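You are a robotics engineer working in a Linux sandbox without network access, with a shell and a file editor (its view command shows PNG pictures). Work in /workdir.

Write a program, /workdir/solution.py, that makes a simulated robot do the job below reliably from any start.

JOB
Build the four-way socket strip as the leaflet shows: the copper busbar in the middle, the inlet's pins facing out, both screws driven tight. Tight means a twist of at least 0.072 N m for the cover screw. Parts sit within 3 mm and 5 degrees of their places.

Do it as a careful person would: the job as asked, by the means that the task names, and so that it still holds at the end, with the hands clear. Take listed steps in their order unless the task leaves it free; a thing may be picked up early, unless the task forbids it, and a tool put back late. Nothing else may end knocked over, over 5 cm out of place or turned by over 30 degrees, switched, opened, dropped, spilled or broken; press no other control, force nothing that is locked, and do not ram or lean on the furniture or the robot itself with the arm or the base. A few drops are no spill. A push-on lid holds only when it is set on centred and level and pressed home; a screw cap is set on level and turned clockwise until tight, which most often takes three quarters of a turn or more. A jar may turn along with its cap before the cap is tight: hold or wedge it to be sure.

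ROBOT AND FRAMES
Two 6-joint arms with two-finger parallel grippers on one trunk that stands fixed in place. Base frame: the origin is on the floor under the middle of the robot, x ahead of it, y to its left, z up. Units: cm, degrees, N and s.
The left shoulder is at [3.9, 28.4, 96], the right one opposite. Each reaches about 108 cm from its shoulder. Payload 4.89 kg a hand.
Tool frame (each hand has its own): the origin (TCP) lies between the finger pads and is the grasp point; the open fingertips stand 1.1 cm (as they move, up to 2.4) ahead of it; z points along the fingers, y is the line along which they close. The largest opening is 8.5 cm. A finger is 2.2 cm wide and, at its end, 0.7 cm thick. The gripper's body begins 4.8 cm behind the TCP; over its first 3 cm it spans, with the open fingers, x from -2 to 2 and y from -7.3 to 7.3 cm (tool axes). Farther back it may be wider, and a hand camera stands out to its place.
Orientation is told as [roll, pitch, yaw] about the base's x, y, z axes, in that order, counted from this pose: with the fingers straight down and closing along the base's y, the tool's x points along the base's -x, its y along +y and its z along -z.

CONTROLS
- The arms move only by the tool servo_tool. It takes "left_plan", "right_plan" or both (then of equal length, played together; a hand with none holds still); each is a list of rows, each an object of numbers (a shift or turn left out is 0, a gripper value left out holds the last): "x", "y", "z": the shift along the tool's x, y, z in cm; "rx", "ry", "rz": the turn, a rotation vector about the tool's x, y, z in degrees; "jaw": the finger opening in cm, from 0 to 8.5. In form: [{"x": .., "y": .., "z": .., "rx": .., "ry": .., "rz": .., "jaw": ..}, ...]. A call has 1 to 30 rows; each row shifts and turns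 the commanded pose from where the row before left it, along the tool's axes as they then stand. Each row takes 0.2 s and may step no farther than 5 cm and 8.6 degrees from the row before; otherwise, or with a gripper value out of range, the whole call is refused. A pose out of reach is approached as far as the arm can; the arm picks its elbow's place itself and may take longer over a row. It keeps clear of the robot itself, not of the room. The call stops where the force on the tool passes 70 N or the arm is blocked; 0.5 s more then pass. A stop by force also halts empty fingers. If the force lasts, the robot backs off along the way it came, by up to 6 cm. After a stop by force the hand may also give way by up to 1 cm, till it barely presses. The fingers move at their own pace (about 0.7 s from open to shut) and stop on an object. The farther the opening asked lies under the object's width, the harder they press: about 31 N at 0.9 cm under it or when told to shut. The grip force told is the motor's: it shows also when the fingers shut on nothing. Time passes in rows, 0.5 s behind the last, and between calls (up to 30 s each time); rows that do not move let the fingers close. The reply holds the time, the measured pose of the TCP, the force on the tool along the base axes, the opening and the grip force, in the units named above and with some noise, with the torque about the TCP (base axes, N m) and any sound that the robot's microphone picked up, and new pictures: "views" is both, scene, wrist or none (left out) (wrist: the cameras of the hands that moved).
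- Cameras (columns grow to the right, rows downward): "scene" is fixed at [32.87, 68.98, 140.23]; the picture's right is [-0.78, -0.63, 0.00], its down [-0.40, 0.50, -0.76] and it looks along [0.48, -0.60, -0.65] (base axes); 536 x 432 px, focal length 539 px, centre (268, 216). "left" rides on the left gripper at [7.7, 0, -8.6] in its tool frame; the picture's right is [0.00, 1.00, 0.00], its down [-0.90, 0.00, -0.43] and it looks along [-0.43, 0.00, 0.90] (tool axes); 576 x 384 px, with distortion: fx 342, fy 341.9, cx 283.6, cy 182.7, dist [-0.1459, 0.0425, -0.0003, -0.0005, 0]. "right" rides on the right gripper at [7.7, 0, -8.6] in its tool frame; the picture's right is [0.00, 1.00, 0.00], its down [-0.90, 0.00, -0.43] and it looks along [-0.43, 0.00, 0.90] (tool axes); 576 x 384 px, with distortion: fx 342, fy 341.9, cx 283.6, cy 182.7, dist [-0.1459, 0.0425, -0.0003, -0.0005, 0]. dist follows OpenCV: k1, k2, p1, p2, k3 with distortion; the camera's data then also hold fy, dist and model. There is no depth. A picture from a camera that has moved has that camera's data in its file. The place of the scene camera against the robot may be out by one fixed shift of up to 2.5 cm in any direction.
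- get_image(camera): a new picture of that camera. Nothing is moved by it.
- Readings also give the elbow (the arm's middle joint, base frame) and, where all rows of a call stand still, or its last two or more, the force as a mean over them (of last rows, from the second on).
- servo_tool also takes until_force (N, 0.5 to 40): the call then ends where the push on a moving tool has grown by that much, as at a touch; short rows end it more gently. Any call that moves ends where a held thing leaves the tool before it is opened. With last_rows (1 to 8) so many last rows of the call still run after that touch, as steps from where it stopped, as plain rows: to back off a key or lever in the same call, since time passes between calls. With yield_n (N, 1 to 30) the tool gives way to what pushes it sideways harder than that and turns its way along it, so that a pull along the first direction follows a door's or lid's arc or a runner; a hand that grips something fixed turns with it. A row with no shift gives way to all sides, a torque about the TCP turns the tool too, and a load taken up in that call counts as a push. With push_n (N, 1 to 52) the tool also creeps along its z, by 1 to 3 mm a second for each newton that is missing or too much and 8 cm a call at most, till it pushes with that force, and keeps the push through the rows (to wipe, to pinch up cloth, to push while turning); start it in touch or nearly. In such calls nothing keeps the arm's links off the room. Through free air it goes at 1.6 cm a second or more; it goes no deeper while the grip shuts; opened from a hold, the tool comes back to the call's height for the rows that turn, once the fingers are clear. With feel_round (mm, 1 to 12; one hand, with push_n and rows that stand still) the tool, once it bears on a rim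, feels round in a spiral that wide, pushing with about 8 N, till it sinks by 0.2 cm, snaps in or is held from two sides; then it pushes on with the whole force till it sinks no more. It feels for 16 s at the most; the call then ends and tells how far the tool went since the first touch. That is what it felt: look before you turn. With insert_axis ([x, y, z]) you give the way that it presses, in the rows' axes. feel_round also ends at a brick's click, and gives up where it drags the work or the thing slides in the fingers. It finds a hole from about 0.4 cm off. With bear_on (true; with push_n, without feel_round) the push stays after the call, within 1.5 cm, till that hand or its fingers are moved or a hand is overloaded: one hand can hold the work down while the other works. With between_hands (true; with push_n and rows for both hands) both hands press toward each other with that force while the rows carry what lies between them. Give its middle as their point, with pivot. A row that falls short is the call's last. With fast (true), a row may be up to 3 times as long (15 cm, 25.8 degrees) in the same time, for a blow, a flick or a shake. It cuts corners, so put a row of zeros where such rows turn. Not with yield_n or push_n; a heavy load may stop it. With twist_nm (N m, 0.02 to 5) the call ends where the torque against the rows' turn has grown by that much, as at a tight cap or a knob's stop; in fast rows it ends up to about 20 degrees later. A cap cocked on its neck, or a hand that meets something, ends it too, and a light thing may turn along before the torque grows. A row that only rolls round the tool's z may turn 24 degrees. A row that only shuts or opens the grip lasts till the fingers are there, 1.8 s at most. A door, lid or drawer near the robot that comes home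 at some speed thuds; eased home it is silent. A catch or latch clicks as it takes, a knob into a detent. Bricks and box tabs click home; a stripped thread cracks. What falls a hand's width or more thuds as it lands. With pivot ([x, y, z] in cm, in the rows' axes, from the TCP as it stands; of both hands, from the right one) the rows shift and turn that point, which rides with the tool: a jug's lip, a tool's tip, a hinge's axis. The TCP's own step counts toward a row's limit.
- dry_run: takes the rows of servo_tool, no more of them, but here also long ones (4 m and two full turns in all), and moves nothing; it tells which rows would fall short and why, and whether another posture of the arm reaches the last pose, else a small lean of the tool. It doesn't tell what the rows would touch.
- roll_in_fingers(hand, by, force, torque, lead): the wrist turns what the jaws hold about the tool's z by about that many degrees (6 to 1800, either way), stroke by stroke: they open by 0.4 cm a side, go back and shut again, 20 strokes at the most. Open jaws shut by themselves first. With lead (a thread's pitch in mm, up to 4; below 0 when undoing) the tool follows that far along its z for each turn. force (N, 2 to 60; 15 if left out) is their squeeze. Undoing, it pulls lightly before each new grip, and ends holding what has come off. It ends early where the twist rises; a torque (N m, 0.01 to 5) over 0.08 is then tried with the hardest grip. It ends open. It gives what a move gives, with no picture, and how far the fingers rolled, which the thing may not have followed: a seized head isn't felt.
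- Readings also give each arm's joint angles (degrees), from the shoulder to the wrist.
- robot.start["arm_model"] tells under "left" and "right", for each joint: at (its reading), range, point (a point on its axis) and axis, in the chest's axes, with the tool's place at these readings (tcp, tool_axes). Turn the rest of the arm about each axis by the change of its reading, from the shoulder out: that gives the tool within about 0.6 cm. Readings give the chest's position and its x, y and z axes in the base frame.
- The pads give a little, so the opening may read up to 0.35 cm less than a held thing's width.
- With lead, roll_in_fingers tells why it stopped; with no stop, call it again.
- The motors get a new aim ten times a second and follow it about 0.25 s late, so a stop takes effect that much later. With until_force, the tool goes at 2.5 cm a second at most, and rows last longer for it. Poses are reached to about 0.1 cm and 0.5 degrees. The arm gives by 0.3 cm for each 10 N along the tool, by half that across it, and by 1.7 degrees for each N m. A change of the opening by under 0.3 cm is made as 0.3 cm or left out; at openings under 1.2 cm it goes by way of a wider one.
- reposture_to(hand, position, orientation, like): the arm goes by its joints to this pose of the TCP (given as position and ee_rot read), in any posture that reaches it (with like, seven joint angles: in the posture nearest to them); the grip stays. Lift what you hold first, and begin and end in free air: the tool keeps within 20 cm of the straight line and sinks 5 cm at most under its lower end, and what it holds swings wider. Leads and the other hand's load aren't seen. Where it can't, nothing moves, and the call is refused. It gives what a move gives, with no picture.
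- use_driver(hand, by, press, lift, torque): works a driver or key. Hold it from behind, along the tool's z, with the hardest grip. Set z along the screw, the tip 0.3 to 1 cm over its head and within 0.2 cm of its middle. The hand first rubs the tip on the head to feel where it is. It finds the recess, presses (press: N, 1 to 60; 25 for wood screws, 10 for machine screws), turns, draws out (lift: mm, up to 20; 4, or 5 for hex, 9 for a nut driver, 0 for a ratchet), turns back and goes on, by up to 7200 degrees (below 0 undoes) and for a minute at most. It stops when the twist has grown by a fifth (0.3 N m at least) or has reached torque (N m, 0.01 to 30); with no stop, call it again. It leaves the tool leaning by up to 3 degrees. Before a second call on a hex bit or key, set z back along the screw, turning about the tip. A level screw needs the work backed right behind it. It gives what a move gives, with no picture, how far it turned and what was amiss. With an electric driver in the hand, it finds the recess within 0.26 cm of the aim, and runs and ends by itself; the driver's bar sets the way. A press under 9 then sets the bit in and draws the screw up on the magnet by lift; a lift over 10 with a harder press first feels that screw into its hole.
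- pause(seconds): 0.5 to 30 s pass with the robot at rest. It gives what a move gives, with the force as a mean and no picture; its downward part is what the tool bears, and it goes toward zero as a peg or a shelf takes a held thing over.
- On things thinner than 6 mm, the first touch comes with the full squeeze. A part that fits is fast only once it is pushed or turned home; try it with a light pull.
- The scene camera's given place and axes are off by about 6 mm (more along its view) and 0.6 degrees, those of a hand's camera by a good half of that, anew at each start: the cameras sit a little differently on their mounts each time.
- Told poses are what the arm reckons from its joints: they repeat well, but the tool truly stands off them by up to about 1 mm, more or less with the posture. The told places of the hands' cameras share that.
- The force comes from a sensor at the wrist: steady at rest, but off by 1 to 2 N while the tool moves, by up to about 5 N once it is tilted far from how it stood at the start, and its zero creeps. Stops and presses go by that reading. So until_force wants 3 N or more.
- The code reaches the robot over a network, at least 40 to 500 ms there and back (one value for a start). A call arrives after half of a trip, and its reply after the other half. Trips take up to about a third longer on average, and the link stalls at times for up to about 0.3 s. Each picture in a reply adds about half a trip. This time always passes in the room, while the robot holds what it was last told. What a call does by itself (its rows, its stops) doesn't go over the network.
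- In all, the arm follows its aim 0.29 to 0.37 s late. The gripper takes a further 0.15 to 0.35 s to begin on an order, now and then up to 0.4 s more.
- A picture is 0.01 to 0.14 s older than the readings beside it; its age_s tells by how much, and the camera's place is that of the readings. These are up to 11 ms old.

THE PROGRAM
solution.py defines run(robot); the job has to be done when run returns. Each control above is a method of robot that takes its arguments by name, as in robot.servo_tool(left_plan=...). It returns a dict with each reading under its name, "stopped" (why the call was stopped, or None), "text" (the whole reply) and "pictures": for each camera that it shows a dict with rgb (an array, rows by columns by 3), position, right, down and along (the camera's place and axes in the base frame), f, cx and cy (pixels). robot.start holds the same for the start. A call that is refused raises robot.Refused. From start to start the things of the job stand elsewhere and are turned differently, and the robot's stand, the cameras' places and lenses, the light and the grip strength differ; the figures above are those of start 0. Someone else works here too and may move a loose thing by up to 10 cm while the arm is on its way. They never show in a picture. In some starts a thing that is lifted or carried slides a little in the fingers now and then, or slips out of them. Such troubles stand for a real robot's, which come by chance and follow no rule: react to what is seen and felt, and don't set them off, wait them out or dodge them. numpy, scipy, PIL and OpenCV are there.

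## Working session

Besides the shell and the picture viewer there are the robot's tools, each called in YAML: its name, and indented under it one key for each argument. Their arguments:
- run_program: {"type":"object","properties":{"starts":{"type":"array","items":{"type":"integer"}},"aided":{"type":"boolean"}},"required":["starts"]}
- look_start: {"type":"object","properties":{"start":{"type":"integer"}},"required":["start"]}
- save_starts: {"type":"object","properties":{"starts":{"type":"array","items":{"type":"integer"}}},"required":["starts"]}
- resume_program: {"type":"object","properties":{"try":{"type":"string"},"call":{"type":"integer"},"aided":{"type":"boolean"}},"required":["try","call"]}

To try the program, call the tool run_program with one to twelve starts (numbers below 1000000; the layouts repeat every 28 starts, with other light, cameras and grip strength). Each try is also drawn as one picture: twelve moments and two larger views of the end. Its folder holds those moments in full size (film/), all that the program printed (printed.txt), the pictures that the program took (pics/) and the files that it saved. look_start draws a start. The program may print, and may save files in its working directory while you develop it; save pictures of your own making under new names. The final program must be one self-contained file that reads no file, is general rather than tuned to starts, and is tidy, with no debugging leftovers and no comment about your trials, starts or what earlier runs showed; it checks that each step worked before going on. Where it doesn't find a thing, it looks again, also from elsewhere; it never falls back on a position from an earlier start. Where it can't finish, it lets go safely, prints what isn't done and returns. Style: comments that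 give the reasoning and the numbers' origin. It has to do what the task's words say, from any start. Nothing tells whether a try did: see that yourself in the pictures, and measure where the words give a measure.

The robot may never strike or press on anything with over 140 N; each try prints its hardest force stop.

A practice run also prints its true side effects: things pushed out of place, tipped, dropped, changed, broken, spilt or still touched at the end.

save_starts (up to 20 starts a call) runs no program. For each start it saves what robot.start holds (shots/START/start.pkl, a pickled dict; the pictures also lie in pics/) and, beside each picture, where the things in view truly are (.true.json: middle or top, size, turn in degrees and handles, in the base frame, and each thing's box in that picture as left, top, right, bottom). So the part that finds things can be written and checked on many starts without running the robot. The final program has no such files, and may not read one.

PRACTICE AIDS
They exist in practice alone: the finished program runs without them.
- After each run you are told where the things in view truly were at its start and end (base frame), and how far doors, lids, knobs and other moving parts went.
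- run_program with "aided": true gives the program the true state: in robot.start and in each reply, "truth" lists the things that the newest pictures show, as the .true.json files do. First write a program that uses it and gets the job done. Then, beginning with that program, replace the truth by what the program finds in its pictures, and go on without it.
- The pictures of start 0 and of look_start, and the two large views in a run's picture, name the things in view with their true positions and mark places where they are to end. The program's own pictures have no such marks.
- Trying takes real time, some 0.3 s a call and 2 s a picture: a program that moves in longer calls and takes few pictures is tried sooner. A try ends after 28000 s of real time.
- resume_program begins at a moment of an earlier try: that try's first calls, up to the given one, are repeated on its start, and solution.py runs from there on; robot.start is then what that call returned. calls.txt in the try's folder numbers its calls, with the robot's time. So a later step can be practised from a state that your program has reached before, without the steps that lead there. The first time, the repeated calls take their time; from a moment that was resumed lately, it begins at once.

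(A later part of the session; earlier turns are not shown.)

View /workdir/tmp/m.png

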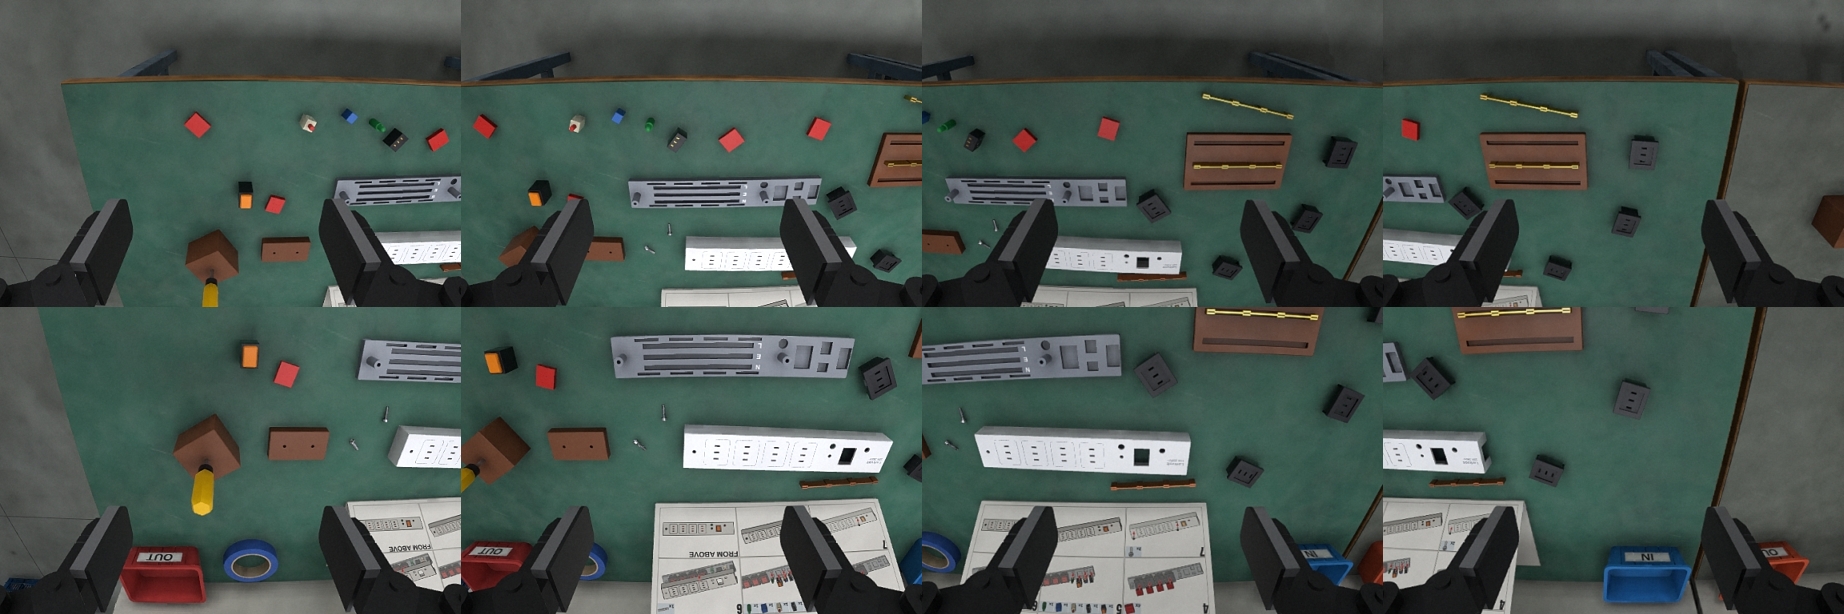

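run_program:
  starts: [3,4,5,6,7,8,9,10,11,12,13,14]

```text
start 3: the program ran to its end; ended at 31 s after 19 calls; force stops 0; side effects: none; picture: runs/007_start3/film.png
truly, at the start (base frame, cm): strip base middle [76.9, -21.5, 75.7], turned -89.0 degrees; brass busbar middle [74.5, 12.0, 75.2], turned -71.0 degrees; copper busbar middle [81.3, 14.4, 75.2], turned -71.0 degrees; brass busbar middle [77.9, 13.2, 75.2], turned -71.0 degrees; socket insert middle [65.6, 2.1, 75.1], turned 160.0 degrees; safety shutter middle [67.6, -30.3, 74.5], turned 114.0 degrees; socket insert middle [91.7, 9.4, 75.1], turned 4.0 degrees; safety shutter middle [101.1, -36.5, 74.5], turned -52.0 degrees; socket insert middle [65.3, -6.1, 75.1], turned -17.0 degrees; safety shutter middle [66.8, -62.6, 74.5], turned -139.0 degrees; socket insert middle [64.2, 23.6, 75.1], turned 38.0 degrees; safety shutter middle [62.1, -36.6, 74.5], turned -54.0 degrees; power inlet middle [60.7, -28.0, 75.2], turned -77.0 degrees; overload cutout middle [81.4, -41.0, 75.8], turned 29.0 degrees; surge block middle [69.6, -40.9, 75.1], turned 37.0 degrees; rocker unit middle [76.1, -46.0, 75.9], turned 10.0 degrees
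truly, at the end (base frame, cm): strip base middle [76.9, -21.5, 75.7], turned -89.0 degrees; brass busbar middle [74.5, 12.0, 75.2], turned -71.0 degrees; copper busbar middle [81.3, 14.4, 75.2], turned -71.0 degrees; brass busbar middle [77.9, 13.2, 75.2], turned -71.0 degrees; socket insert middle [65.6, 2.1, 75.1], turned 160.0 degrees; safety shutter middle [67.6, -30.3, 74.5], turned 114.0 degrees; socket insert middle [91.7, 9.4, 75.1], turned 4.0 degrees; safety shutter middle [101.1, -36.5, 74.5], turned -52.0 degrees; socket insert middle [65.3, -6.1, 75.1], turned -17.0 degrees; safety shutter middle [66.8, -62.6, 74.5], turned -139.0 degrees; socket insert middle [64.2, 23.6, 75.1], turned 38.0 degrees; safety shutter middle [62.1, -36.6, 74.5], turned -54.0 degrees; power inlet middle [60.7, -28.0, 75.2], turned -77.0 degrees; overload cutout middle [81.4, -41.0, 75.8], turned 29.0 degrees; surge block middle [69.6, -40.9, 75.1], turned 37.0 degrees; rocker unit middle [76.1, -46.0, 75.9], turned 10.0 degrees

start 4: the program ran to its end; ended at 28 s after 19 calls; force stops 0; side effects: none; picture: runs/007_start4/film.png
truly, at the start (base frame, cm): strip base middle [72.0, -17.7, 75.7], turned -91.0 degrees; brass busbar middle [59.0, 19.2, 74.8], turned 94.0 degrees; copper busbar middle [73.5, 12.9, 75.2], turned -89.0 degrees; brass busbar middle [69.9, 12.8, 75.2], turned -89.0 degrees; socket insert middle [83.6, 5.1, 75.1], turned 29.0 degrees; safety shutter middle [58.8, -17.6, 74.5], turned -25.0 degrees; socket insert middle [83.7, 16.3, 75.1], turned 0.0 degrees; safety shutter middle [64.3, -9.9, 74.5], turned 69.0 degrees; socket insert middle [68.3, 31.3, 75.1], turned -155.0 degrees; safety shutter middle [95.3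, -41.7, 74.5], turned -58.0 degrees; socket insert middle [90.1, 17.6, 75.1], turned -88.0 degrees; safety shutter middle [62.9, -36.2, 74.5], turned -95.0 degrees; power inlet middle [64.4, -27.0, 75.2], turned 178.0 degrees; overload cutout middle [67.1, -39.6, 75.8], turned -146.0 degrees; surge block middle [77.5, -54.8, 75.1], turned 4.0 degrees; rocker unit middle [67.4, -50.8, 75.9], turned 101.0 degrees
truly, at the end (base frame, cm): strip base middle [72.0, -17.7, 75.7], turned -91.0 degrees; brass busbar middle [59.0, 19.2, 74.8], turned 94.0 degrees; copper busbar middle [73.5, 12.9, 75.2], turned -89.0 degrees; brass busbar middle [69.9, 12.8, 75.2], turned -89.0 degrees; socket insert middle [83.6, 5.1, 75.1], turned 29.0 degrees; safety shutter middle [58.8, -17.6, 74.5], turned -25.0 degrees; socket insert middle [83.7, 16.3, 75.1], turned 0.0 degrees; safety shutter middle [64.3, -9.9, 74.5], turned 69.0 degrees; socket insert middle [68.3, 31.3, 75.1], turned -155.0 degrees; safety shutter middle [95.3, -41.7, 74.5], turned -58.0 degrees; socket insert middle [90.1, 17.6, 75.1], turned -88.0 degrees; safety shutter middle [62.9, -36.2, 74.5], turned -95.0 degrees; power inlet middle [64.4, -27.0, 75.2], turned 178.0 degrees; overload cutout middle [67.1, -39.6, 75.8], turned -146.0 degrees; surge block middle [77.5, -54.8, 75.1], turned 4.0 degrees; rocker unit middle [67.4, -50.8, 75.9], turned 101.0 degrees

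start 5: the program ran to its end; ended at 33 s after 19 calls; force stops 0; side effects: none; picture: runs/007_start5/film.png
truly, at the start (base frame, cm): strip base middle [70.7, -13.5, 75.7], turned -121.0 degrees; brass busbar middle [70.0, 19.7, 75.2], turned -90.0 degrees; copper busbar middle [88.9, 14.0, 74.8], turned 21.0 degrees; brass busbar middle [73.6, 19.7, 75.2], turned -90.0 degrees; socket insert middle [95.2, 36.8, 75.1], turned -140.0 degrees; safety shutter middle [77.6, -33.1, 74.5], turned 161.0 degrees; socket insert middle [84.7, 21.7, 75.1], turned 159.0 degrees; safety shutter middle [63.3, -33.2, 74.5], turned -76.0 degrees; socket insert middle [71.8, 44.6, 75.1], turned 151.0 degrees; safety shutter middle [64.1, -38.5, 74.5], turned 133.0 degrees; socket insert middle [99.6, 23.1, 75.1], turned -70.0 degrees; safety shutter middle [71.3, -32.1, 74.5], turned -91.0 degrees; power inlet middle [62.8, -43.8, 75.2], turned -3.0 degrees; overload cutout middle [72.8, -40.5, 75.8], turned -101.0 degrees; surge block middle [93.5, -13.5, 75.1], turned 68.0 degrees; rocker unit middle [75.5, -45.3, 75.9], turned 3.0 degrees
truly, at the end (base frame, cm): strip base middle [70.7, -13.5, 75.7], turned -121.0 degrees; brass busbar middle [70.0, 19.7, 75.2], turned -90.0 degrees; copper busbar middle [88.9, 14.0, 74.8], turned 21.0 degrees; brass busbar middle [73.6, 19.7, 75.2], turned -90.0 degrees; socket insert middle [95.2, 36.8, 75.1], turned -140.0 degrees; safety shutter middle [77.6, -33.1, 74.5], turned 161.0 degrees; socket insert middle [84.7, 21.7, 75.1], turned 159.0 degrees; safety shutter middle [63.3, -33.2, 74.5], turned -76.0 degrees; socket insert middle [71.8, 44.6, 75.1], turned 151.0 degrees; safety shutter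 middle [64.1, -38.5, 74.5], turned 133.0 degrees; socket insert middle [99.6, 23.1, 75.1], turned -70.0 degrees; safety shutter middle [71.3, -32.1, 74.5], turned -91.0 degrees; power inlet middle [62.8, -43.8, 75.2], turned -3.0 degrees; overload cutout middle [72.8, -40.5, 75.8], turned -101.0 degrees; surge block middle [93.5, -13.5, 75.1], turned 68.0 degrees; rocker unit middle [75.5, -45.3, 75.9], turned 3.0 degrees

start 6: the program ran to its end; ended at 31 s after 19 calls; force stops 0; side effects: none; picture: runs/007_start6/film.png
truly, at the start (base frame, cm): strip base middle [81.4, -1.5, 75.7], turned -92.0 degrees; brass busbar middle [65.4, 24.2, 75.2], turned -80.0 degrees; copper busbar middle [91.7, 44.7, 74.8], turned 75.0 degrees; brass busbar middle [68.9, 24.8, 75.2], turned -80.0 degrees; socket insert middle [89.0, 20.2, 75.1], turned -159.0 degrees; safety shutter middle [70.8, -32.3, 74.5], turned 112.0 degrees; socket insert middle [83.7, 43.1, 75.1], turned -57.0 degrees; safety shutter middle [69.9, -20.4, 74.5], turned -89.0 degrees; socket insert middle [66.0, 8.1, 75.1], turned 61.0 degrees; safety shutter middle [73.9, 10.8, 74.5], turned 57.0 degrees; socket insert middle [92.4, 28.0, 75.1], turned -100.0 degrees; safety shutter middle [81.5, -21.9, 74.5], turned -78.0 degrees; power inlet middle [69.4, -37.5, 75.2], turned -18.0 degrees; overload cutout middle [87.7, -2.9, 75.8], turned 79.0 degrees; surge block middle [85.9, -22.2, 75.1], turned 39.0 degrees; rocker unit middle [70.5, -25.8, 75.9], turned -165.0 degrees
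truly, at the end (base frame, cm): strip base middle [81.4, -1.5, 75.7], turned -92.0 degrees; brass busbar middle [65.4, 24.2, 75.2], turned -80.0 degrees; copper busbar middle [91.7, 44.7, 74.8], turned 75.0 degrees; brass busbar middle [68.9, 24.8, 75.2], turned -80.0 degrees; socket insert middle [89.0, 20.2, 75.1], turned -159.0 degrees; safety shutter middle [70.8, -32.3, 74.5], turned 112.0 degrees; socket insert middle [83.7, 43.1, 75.1], turned -57.0 degrees; safety shutter middle [69.9, -20.4, 74.5], turned -89.0 degrees; socket insert middle [66.0, 8.1, 75.1], turned 61.0 degrees; safety shutter middle [73.9, 10.8, 74.5], turned 57.0 degrees; socket insert middle [92.4, 28.0, 75.1], turned -100.0 degrees; safety shutter middle [81.5, -21.9, 74.5], turned -78.0 degrees; power inlet middle [69.4, -37.5, 75.2], turned -18.0 degrees; overload cutout middle [87.7, -2.9, 75.8], turned 79.0 degrees; surge block middle [85.9, -22.2, 75.1], turned 39.0 degrees; rocker unit middle [70.5, -25.8, 75.9], turned -165.0 degrees

start 7: the program ran to its end; ended at 30 s after 19 calls; force stops 0; side effects: none; picture: runs/007_start7/film.png
truly, at the start (base frame, cm): strip base middle [77.2, -9.3, 75.7], turned -90.0 degrees; brass busbar middle [60.1, 17.8, 74.8], turned -107.0 degrees; copper busbar middle [64.6, -8.5, 74.8], turned -146.0 degrees; brass busbar middle [72.0, 18.1, 75.2], turned -86.0 degrees; socket insert middle [86.6, 32.9, 75.1], turned -9.0 degrees; safety shutter middle [71.6, -54.6, 74.5], turned -125.0 degrees; socket insert middle [82.4, 19.8, 75.1], turned -114.0 degrees; safety shutter middle [73.5, -46.6, 74.5], turned -99.0 degrees; socket insert middle [65.4, 0.2, 75.1], turned -101.0 degrees; safety shutter middle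 [71.9, -33.7, 74.5], turned 6.0 degrees; socket insert middle [86.5, 10.2, 75.1], turned 94.0 degrees; safety shutter middle [82.0, -41.1, 74.5], turned -102.0 degrees; power inlet middle [62.4, -31.6, 75.2], turned 77.0 degrees; overload cutout middle [72.7, -29.7, 75.8], turned 90.0 degrees; surge block middle [62.6, -16.2, 75.1], turned -70.0 degrees; rocker unit middle [95.0, -13.1, 75.9], turned -90.0 degrees
truly, at the end (base frame, cm): strip base middle [77.2, -9.3, 75.7], turned -90.0 degrees; copper busbar middle [64.6, -8.5, 74.8], turned -146.0 degrees; brass busbar middle [72.0, 18.1, 75.2], turned -86.0 degrees; socket insert middle [86.6, 32.9, 75.1], turned -9.0 degrees; safety shutter middle [71.6, -54.6, 74.5], turned -125.0 degrees; socket insert middle [82.4, 19.8, 75.1], turned -114.0 degrees; safety shutter middle [73.5, -46.6, 74.5], turned -99.0 degrees; socket insert middle [65.4, 0.2, 75.1], turned -101.0 degrees; safety shutter middle [71.9, -33.7, 74.5], turned 6.0 degrees; socket insert middle [86.5, 10.2, 75.1], turned 94.0 degrees; safety shutter middle [82.0, -41.1, 74.5], turned -102.0 degrees; power inlet middle [62.4, -31.6, 75.2], turned 77.0 degrees; overload cutout middle [72.7, -29.7, 75.8], turned 90.0 degrees; surge block middle [62.6, -16.2, 75.1], turned -70.0 degrees; rocker unit middle [95.0, -13.1, 75.9], turned -90.0 degrees; pilot lens middle [78.7, -29.9, 75.8], turned -78.0 degrees

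start 8: the program ran to its end; ended at 34 s after 19 calls; force stops 0; side effects: none; picture: runs/007_start8/film.png
truly, at the start (base frame, cm): strip base middle [74.2, -0.3, 75.7], turned -54.0 degrees; brass busbar middle [64.8, 30.3, 74.8], turned 72.0 degrees; copper busbar middle [76.6, 49.1, 74.8], turned -158.0 degrees; brass busbar middle [75.6, 33.9, 75.2], turned -88.0 degrees; socket insert middle [101.6, 36.0, 75.1], turned -136.0 degrees; safety shutter middle [66.1, -31.6, 74.5], turned -35.0 degrees; socket insert middle [88.9, 24.8, 75.1], turned 79.0 degrees; safety shutter middle [85.0, -22.8, 74.5], turned 145.0 degrees; socket insert middle [90.0, 43.3, 75.1], turned 109.0 degrees; safety shutter middle [71.0, -43.5, 74.5], turned -31.0 degrees; socket insert middle [76.2, 18.2, 75.1], turned 101.0 degrees; safety shutter middle [65.3, -18.1, 74.5], turned -89.0 degrees; power inlet middle [76.7, -20.7, 75.2], turned 79.0 degrees; overload cutout middle [87.4, -37.3, 75.8], turned -70.0 degrees; surge block middle [77.8, -29.3, 75.1], turned 5.0 degrees; rocker unit middle [70.4, -25.5, 75.9], turned 103.0 degrees
truly, at the end (base frame, cm): strip base middle [74.2, -0.3, 75.7], turned -54.0 degrees; brass busbar middle [64.8, 30.3, 74.8], turned 72.0 degrees; copper busbar middle [76.6, 49.1, 74.8], turned -158.0 degrees; brass busbar middle [75.6, 33.9, 75.2], turned -88.0 degrees; socket insert middle [101.6, 36.0, 75.1], turned -136.0 degrees; safety shutter middle [66.1, -31.6, 74.5], turned -35.0 degrees; socket insert middle [88.9, 24.8, 75.1], turned 79.0 degrees; safety shutter middle [85.0, -22.8, 74.5], turned 145.0 degrees; socket insert middle [90.0, 43.3, 75.1], turned 109.0 degrees; safety shutter middle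 [71.0, -43.5, 74.5], turned -31.0 degrees; socket insert middle [76.2, 18.2, 75.1], turned 101.0 degrees; safety shutter middle [65.3, -18.1, 74.5], turned -89.0 degrees; power inlet middle [76.7, -20.7, 75.2], turned 79.0 degrees; overload cutout middle [87.4, -37.3, 75.8], turned -70.0 degrees; surge block middle [77.8, -29.3, 75.1], turned 5.0 degrees; rocker unit middle [70.4, -25.5, 75.9], turned 103.0 degrees

start 9: the program ran to its end; ended at 25 s after 19 calls; force stops 0; side effects: none; picture: runs/007_start9/film.png
truly, at the start (base frame, cm): strip base middle [74.6, -8.1, 75.7], turned -92.0 degrees; brass busbar middle [66.6, 23.5, 75.2], turned -85.0 degrees; copper busbar middle [82.1, 14.6, 74.8], turned 33.0 degrees; brass busbar middle [70.2, 23.8, 75.2], turned -85.0 degrees; socket insert middle [64.6, 4.9, 75.1], turned 34.0 degrees; safety shutter middle [59.1, -19.0, 74.5], turned -175.0 degrees; socket insert middle [90.3, 38.4, 75.1], turned -6.0 degrees; safety shutter middle [99.3, -30.3, 74.5], turned -120.0 degrees; socket insert middle [59.7, 18.0, 75.1], turned 1.0 degrees; safety shutter middle [80.3, -28.9, 74.5], turned 93.0 degrees; socket insert middle [82.1, 25.7, 75.1], turned -164.0 degrees; safety shutter middle [63.0, -36.8, 74.5], turned -122.0 degrees; power inlet middle [71.6, -29.2, 75.2], turned -159.0 degrees; overload cutout middle [65.8, -46.6, 75.8], turned 161.0 degrees; surge block middle [72.8, -41.9, 75.1], turned 57.0 degrees; rocker unit middle [58.8, -31.0, 75.9], turned -166.0 degrees
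truly, at the end (base frame, cm): strip base middle [74.6, -8.1, 75.7], turned -92.0 degrees; copper busbar middle [82.1, 14.6, 74.8], turned 33.0 degrees; safety shutter middle [59.1, -19.0, 74.5], turned -175.0 degrees; socket insert middle [90.3, 38.4, 75.1], turned -6.0 degrees; safety shutter middle [99.3, -30.3, 74.5], turned -120.0 degrees; socket insert middle [82.1, 25.7, 75.1], turned -164.0 degrees; safety shutter middle [63.0, -36.8, 74.5], turned -122.0 degrees; power inlet middle [71.6, -29.2, 75.2], turned -159.0 degrees; overload cutout middle [65.8, -46.6, 75.8], turned 161.0 degrees; surge block middle [72.8, -41.9, 75.1], turned 57.0 degrees; rocker unit middle [58.8, -31.0, 75.9], turned -166.0 degrees; pilot lens middle [86.8, -41.8, 75.8], turned 140.0 degrees; strip cover middle [87.3, -7.0, 75.5], turned -90.0 degrees; cover screw middle [81.4, -19.6, 74.3], turned 82.0 degrees; cover screw middle [81.6, -15.5, 74.3], turned 119.0 degrees

start 10: the program ran to its end; ended at 30 s after 19 calls; force stops 0; side effects: none; picture: runs/007_start10/film.png
truly, at the start (base frame, cm): strip base middle [69.9, -11.6, 75.7], turned 89.0 degrees; brass busbar middle [66.2, 16.8, 75.2], turned -105.0 degrees; copper busbar middle [91.2, 22.2, 74.8], turned 91.0 degrees; brass busbar middle [69.7, 15.9, 75.2], turned -105.0 degrees; socket insert middle [83.3, 28.2, 75.1], turned 97.0 degrees; safety shutter middle [82.5, -32.3, 74.5], turned -27.0 degrees; socket insert middle [90.9, 8.5, 75.1], turned -73.0 degrees; safety shutter middle [67.5, -47.4, 74.5], turned -122.0 degrees; socket insert middle [103.9, 26.3, 75.1], turned -66.0 degrees; safety shutter middle [75.0, -48.5, 74.5], turned 172.0 degrees; socket insert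 middle [83.2, 1.1, 75.1], turned 169.0 degrees; safety shutter middle [67.2, -33.2, 74.5], turned -62.0 degrees; power inlet middle [82.3, -19.0, 75.2], turned 90.0 degrees; overload cutout middle [75.7, -33.2, 75.8], turned 53.0 degrees; surge block middle [86.7, -32.0, 75.1], turned 81.0 degrees; rocker unit middle [82.8, -39.8, 75.9], turned 46.0 degrees
truly, at the end (base frame, cm): strip base middle [69.9, -11.6, 75.7], turned 89.0 degrees; brass busbar middle [66.2, 16.8, 75.2], turned -105.0 degrees; copper busbar middle [91.2, 22.2, 74.8], turned 91.0 degrees; brass busbar middle [69.7, 15.9, 75.2], turned -105.0 degrees; socket insert middle [83.3, 28.2, 75.1], turned 97.0 degrees; safety shutter middle [82.5, -32.3, 74.5], turned -27.0 degrees; socket insert middle [90.9, 8.5, 75.1], turned -73.0 degrees; safety shutter middle [67.5, -47.4, 74.5], turned -122.0 degrees; socket insert middle [103.9, 26.3, 75.1], turned -66.0 degrees; safety shutter middle [75.0, -48.5, 74.5], turned 172.0 degrees; socket insert middle [83.2, 1.1, 75.1], turned 169.0 degrees; safety shutter middle [67.2, -33.2, 74.5], turned -62.0 degrees; power inlet middle [82.3, -19.0, 75.2], turned 90.0 degrees; overload cutout middle [75.7, -33.2, 75.8], turned 53.0 degrees; surge block middle [86.7, -32.0, 75.1], turned 81.0 degrees; rocker unit middle [82.8, -39.8, 75.9], turned 46.0 degrees

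start 11: the program ran to its end; ended at 25 s after 19 calls; force stops 0; side effects: none; picture: runs/007_start11/film.png
truly, at the start (base frame, cm): strip base middle [75.3, -7.5, 75.7], turned -91.0 degrees; brass busbar middle [60.6, 18.8, 74.8], turned 81.0 degrees; copper busbar middle [75.5, 31.5, 74.8], turned -92.0 degrees; brass busbar middle [70.1, 21.5, 75.2], turned -84.0 degrees; socket insert middle [82.3, 46.8, 75.1], turned 103.0 degrees; safety shutter middle [60.2, 4.0, 74.5], turned 125.0 degrees; socket insert middle [80.2, 14.5, 75.1], turned 99.0 degrees; safety shutter middle [64.0, -52.7, 74.5], turned -169.0 degrees; socket insert middle [83.8, 33.2, 75.1], turned -1.0 degrees; safety shutter middle [106.8, -24.7, 74.5], turned -162.0 degrees; socket insert middle [66.8, 1.1, 75.1], turned -29.0 degrees; safety shutter middle [73.3, -31.8, 74.5], turned -117.0 degrees; power inlet middle [62.9, -16.6, 75.2], turned 168.0 degrees; overload cutout middle [59.8, -34.9, 75.8], turned 124.0 degrees; surge block middle [80.6, -40.3, 75.1], turned 170.0 degrees; rocker unit middle [65.5, -42.5, 75.9], turned 142.0 degrees
truly, at the end (base frame, cm): strip base middle [75.3, -7.5, 75.7], turned -91.0 degrees; copper busbar middle [75.5, 31.5, 74.8], turned -92.0 degrees; brass busbar middle [70.1, 21.5, 75.2], turned -84.0 degrees; socket insert middle [82.3, 46.8, 75.1], turned 103.0 degrees; socket insert middle [80.2, 14.5, 75.1], turned 99.0 degrees; safety shutter middle [64.0, -52.7, 74.5], turned -169.0 degrees; socket insert middle [83.8, 33.2, 75.1], turned -1.0 degrees; safety shutter middle [106.8, -24.7, 74.5], turned -162.0 degrees; safety shutter middle [73.3, -31.8, 74.5], turned -117.0 degrees; power inlet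 middle [62.9, -16.6, 75.2], turned 168.0 degrees; overload cutout middle [59.8, -34.9, 75.8], turned 124.0 degrees; surge block middle [80.6, -40.3, 75.1], turned 170.0 degrees; rocker unit middle [65.5, -42.5, 75.9], turned 142.0 degrees; pilot lens middle [66.8, -9.6, 75.8], turned -88.0 degrees; strip cover middle [86.3, -10.0, 75.5], turned 101.0 degrees; cover screw middle [90.1, -43.2, 74.3], turned -3.0 degrees

start 12: the program ran to its end; ended at 38 s after 19 calls; force stops 0; side effects: none; picture: runs/007_start12/film.png
truly, at the start (base frame, cm): strip base middle [75.8, -7.0, 75.7], turned -90.0 degrees; brass busbar middle [62.0, 25.9, 75.2], turned -106.0 degrees; copper busbar middle [93.1, 32.1, 74.8], turned -92.0 degrees; brass busbar middle [65.5, 24.9, 75.2], turned -106.0 degrees; socket insert middle [61.6, 10.8, 75.1], turned -29.0 degrees; safety shutter middle [68.9, -14.8, 74.5], turned 170.0 degrees; socket insert middle [81.0, 18.0, 75.1], turned -24.0 degrees; safety shutter middle [79.8, -33.5, 74.5], turned 176.0 degrees; socket insert middle [66.2, 0.2, 75.1], turned 128.0 degrees; safety shutter middle [80.4, -43.1, 74.5], turned 45.0 degrees; socket insert middle [90.9, 13.7, 75.1], turned -161.0 degrees; safety shutter middle [74.3, -32.7, 74.5], turned -85.0 degrees; power inlet middle [81.7, -27.4, 75.2], turned 45.0 degrees; overload cutout middle [71.7, -51.2, 75.8], turned 89.0 degrees; surge block middle [69.9, -30.1, 75.1], turned 104.0 degrees; rocker unit middle [60.5, -10.2, 75.9], turned 114.0 degrees
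truly, at the end (base frame, cm): strip base middle [75.8, -7.0, 75.7], turned -90.0 degrees; copper busbar middle [93.1, 32.1, 74.8], turned -92.0 degrees; brass busbar middle [65.5, 24.9, 75.2], turned -106.0 degrees; safety shutter middle [68.9, -14.8, 74.5], turned 170.0 degrees; socket insert middle [81.0, 18.0, 75.1], turned -24.0 degrees; safety shutter middle [79.8, -33.5, 74.5], turned 176.0 degrees; safety shutter middle [80.4, -43.1, 74.5], turned 45.0 degrees; socket insert middle [90.9, 13.7, 75.1], turned -161.0 degrees; safety shutter middle [74.3, -32.7, 74.5], turned -85.0 degrees; power inlet middle [81.7, -27.4, 75.2], turned 45.0 degrees; overload cutout middle [71.7, -51.2, 75.8], turned 89.0 degrees; surge block middle [69.9, -30.1, 75.1], turned 104.0 degrees; rocker unit middle [60.5, -10.2, 75.9], turned 114.0 degrees; pilot lens middle [63.6, -24.0, 75.8], turned -92.0 degrees; strip cover middle [87.3, -7.0, 75.5], turned -90.0 degrees; cover screw middle [81.5, -3.4, 74.3], turned 65.0 degrees

start 13: the program ran to its end; ended at 24 s after 19 calls; force stops 0; side effects: none; picture: runs/007_start13/film.png
truly, at the start (base frame, cm): strip base middle [70.0, -2.0, 75.7], turned -53.0 degrees; brass busbar middle [59.7, 22.8, 75.2], turned -94.0 degrees; copper busbar middle [66.9, 22.4, 75.2], turned -94.0 degrees; brass busbar middle [63.3, 22.6, 75.2], turned -94.0 degrees; socket insert middle [79.6, 26.6, 75.1], turned -139.0 degrees; safety shutter middle [61.4, -48.5, 74.5], turned 133.0 degrees; socket insert middle [87.8, 26.6, 75.1], turned -38.0 degrees; safety shutter middle [63.9, -31.0, 74.5], turned 5.0 degrees; socket insert middle [100.3, 22.7, 75.1], turned -65.0 degrees; safety shutter middle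 [77.8, -28.5, 74.5], turned 92.0 degrees; socket insert middle [64.5, 39.3, 75.1], turned 112.0 degrees; safety shutter middle [78.5, -40.6, 74.5], turned -90.0 degrees; power inlet middle [67.3, -26.3, 75.2], turned -77.0 degrees; overload cutout middle [60.9, -26.8, 75.8], turned 41.0 degrees; surge block middle [98.3, -5.1, 75.1], turned -116.0 degrees; rocker unit middle [69.4, -40.4, 75.9], turned -91.0 degrees
truly, at the end (base frame, cm): strip base middle [70.0, -2.0, 75.7], turned -53.0 degrees; brass busbar middle [59.7, 22.8, 75.2], turned -94.0 degrees; copper busbar middle [66.9, 22.4, 75.2], turned -94.0 degrees; brass busbar middle [63.3, 22.6, 75.2], turned -94.0 degrees; socket insert middle [79.6, 26.6, 75.1], turned -139.0 degrees; safety shutter middle [61.4, -48.5, 74.5], turned 133.0 degrees; socket insert middle [87.8, 26.6, 75.1], turned -38.0 degrees; safety shutter middle [63.9, -31.0, 74.5], turned 5.0 degrees; socket insert middle [100.3, 22.7, 75.1], turned -65.0 degrees; safety shutter middle [77.8, -28.5, 74.5], turned 92.0 degrees; socket insert middle [64.5, 39.3, 75.1], turned 112.0 degrees; safety shutter middle [78.5, -40.6, 74.5], turned -90.0 degrees; power inlet middle [67.3, -26.3, 75.2], turned -77.0 degrees; overload cutout middle [60.9, -26.8, 75.8], turned 41.0 degrees; surge block middle [98.3, -5.1, 75.1], turned -116.0 degrees; rocker unit middle [69.4, -40.4, 75.9], turned -91.0 degrees

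start 14: the program ran to its end; ended at 29 s after 19 calls; force stops 0; side effects: none; picture: runs/007_start14/film.png
truly, at the start (base frame, cm): strip base middle [75.8, -7.0, 75.7], turned -90.0 degrees; brass busbar middle [67.1, 27.9, 75.2], turned -91.0 degrees; copper busbar middle [92.0, 24.7, 74.8], turned 70.0 degrees; brass busbar middle [70.7, 27.8, 75.2], turned -91.0 degrees; socket insert middle [74.4, 14.5, 75.1], turned -99.0 degrees; safety shutter middle [75.6, -27.6, 74.5], turned -89.0 degrees; socket insert middle [61.0, 27.3, 75.1], turned 152.0 degrees; safety shutter middle [69.0, -17.9, 74.5], turned 34.0 degrees; socket insert middle [77.4, 42.0, 75.1], turned -47.0 degrees; safety shutter middle [61.8, -20.6, 74.5], turned 68.0 degrees; socket insert middle [62.4, -3.4, 75.1], turned -37.0 degrees; safety shutter middle [68.6, -36.0, 74.5], turned -66.0 degrees; power inlet middle [64.2, -11.0, 75.2], turned 93.0 degrees; overload cutout middle [74.2, -40.2, 75.8], turned 51.0 degrees; surge block middle [60.5, -26.2, 75.1], turned 70.0 degrees; rocker unit middle [84.4, -43.8, 75.9], turned 37.0 degrees
truly, at the end (base frame, cm): strip base middle [75.8, -7.0, 75.7], turned -90.0 degrees; brass busbar middle [67.1, 27.9, 75.2], turned -91.0 degrees; copper busbar middle [92.0, 24.7, 74.8], turned 70.0 degrees; brass busbar middle [70.7, 27.8, 75.2], turned -91.0 degrees; socket insert middle [74.4, 14.5, 75.1], turned -99.0 degrees; safety shutter middle [75.6, -27.6, 74.5], turned -89.0 degrees; socket insert middle [61.0, 27.3, 75.1], turned 152.0 degrees; safety shutter middle [69.0, -17.9, 74.5], turned 34.0 degrees; socket insert middle [77.4, 42.0, 75.1], turned -47.0 degrees; safety shutter middle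 [61.8, -20.6, 74.5], turned 68.0 degrees; socket insert middle [62.4, -3.4, 75.1], turned -37.0 degrees; safety shutter middle [68.6, -36.0, 74.5], turned -66.0 degrees; power inlet middle [64.2, -11.0, 75.2], turned 93.0 degrees; overload cutout middle [74.2, -40.2, 75.8], turned 51.0 degrees; surge block middle [60.5, -26.2, 75.1], turned 70.0 degrees; rocker unit middle [84.4, -43.8, 75.9], turned 37.0 degrees
```

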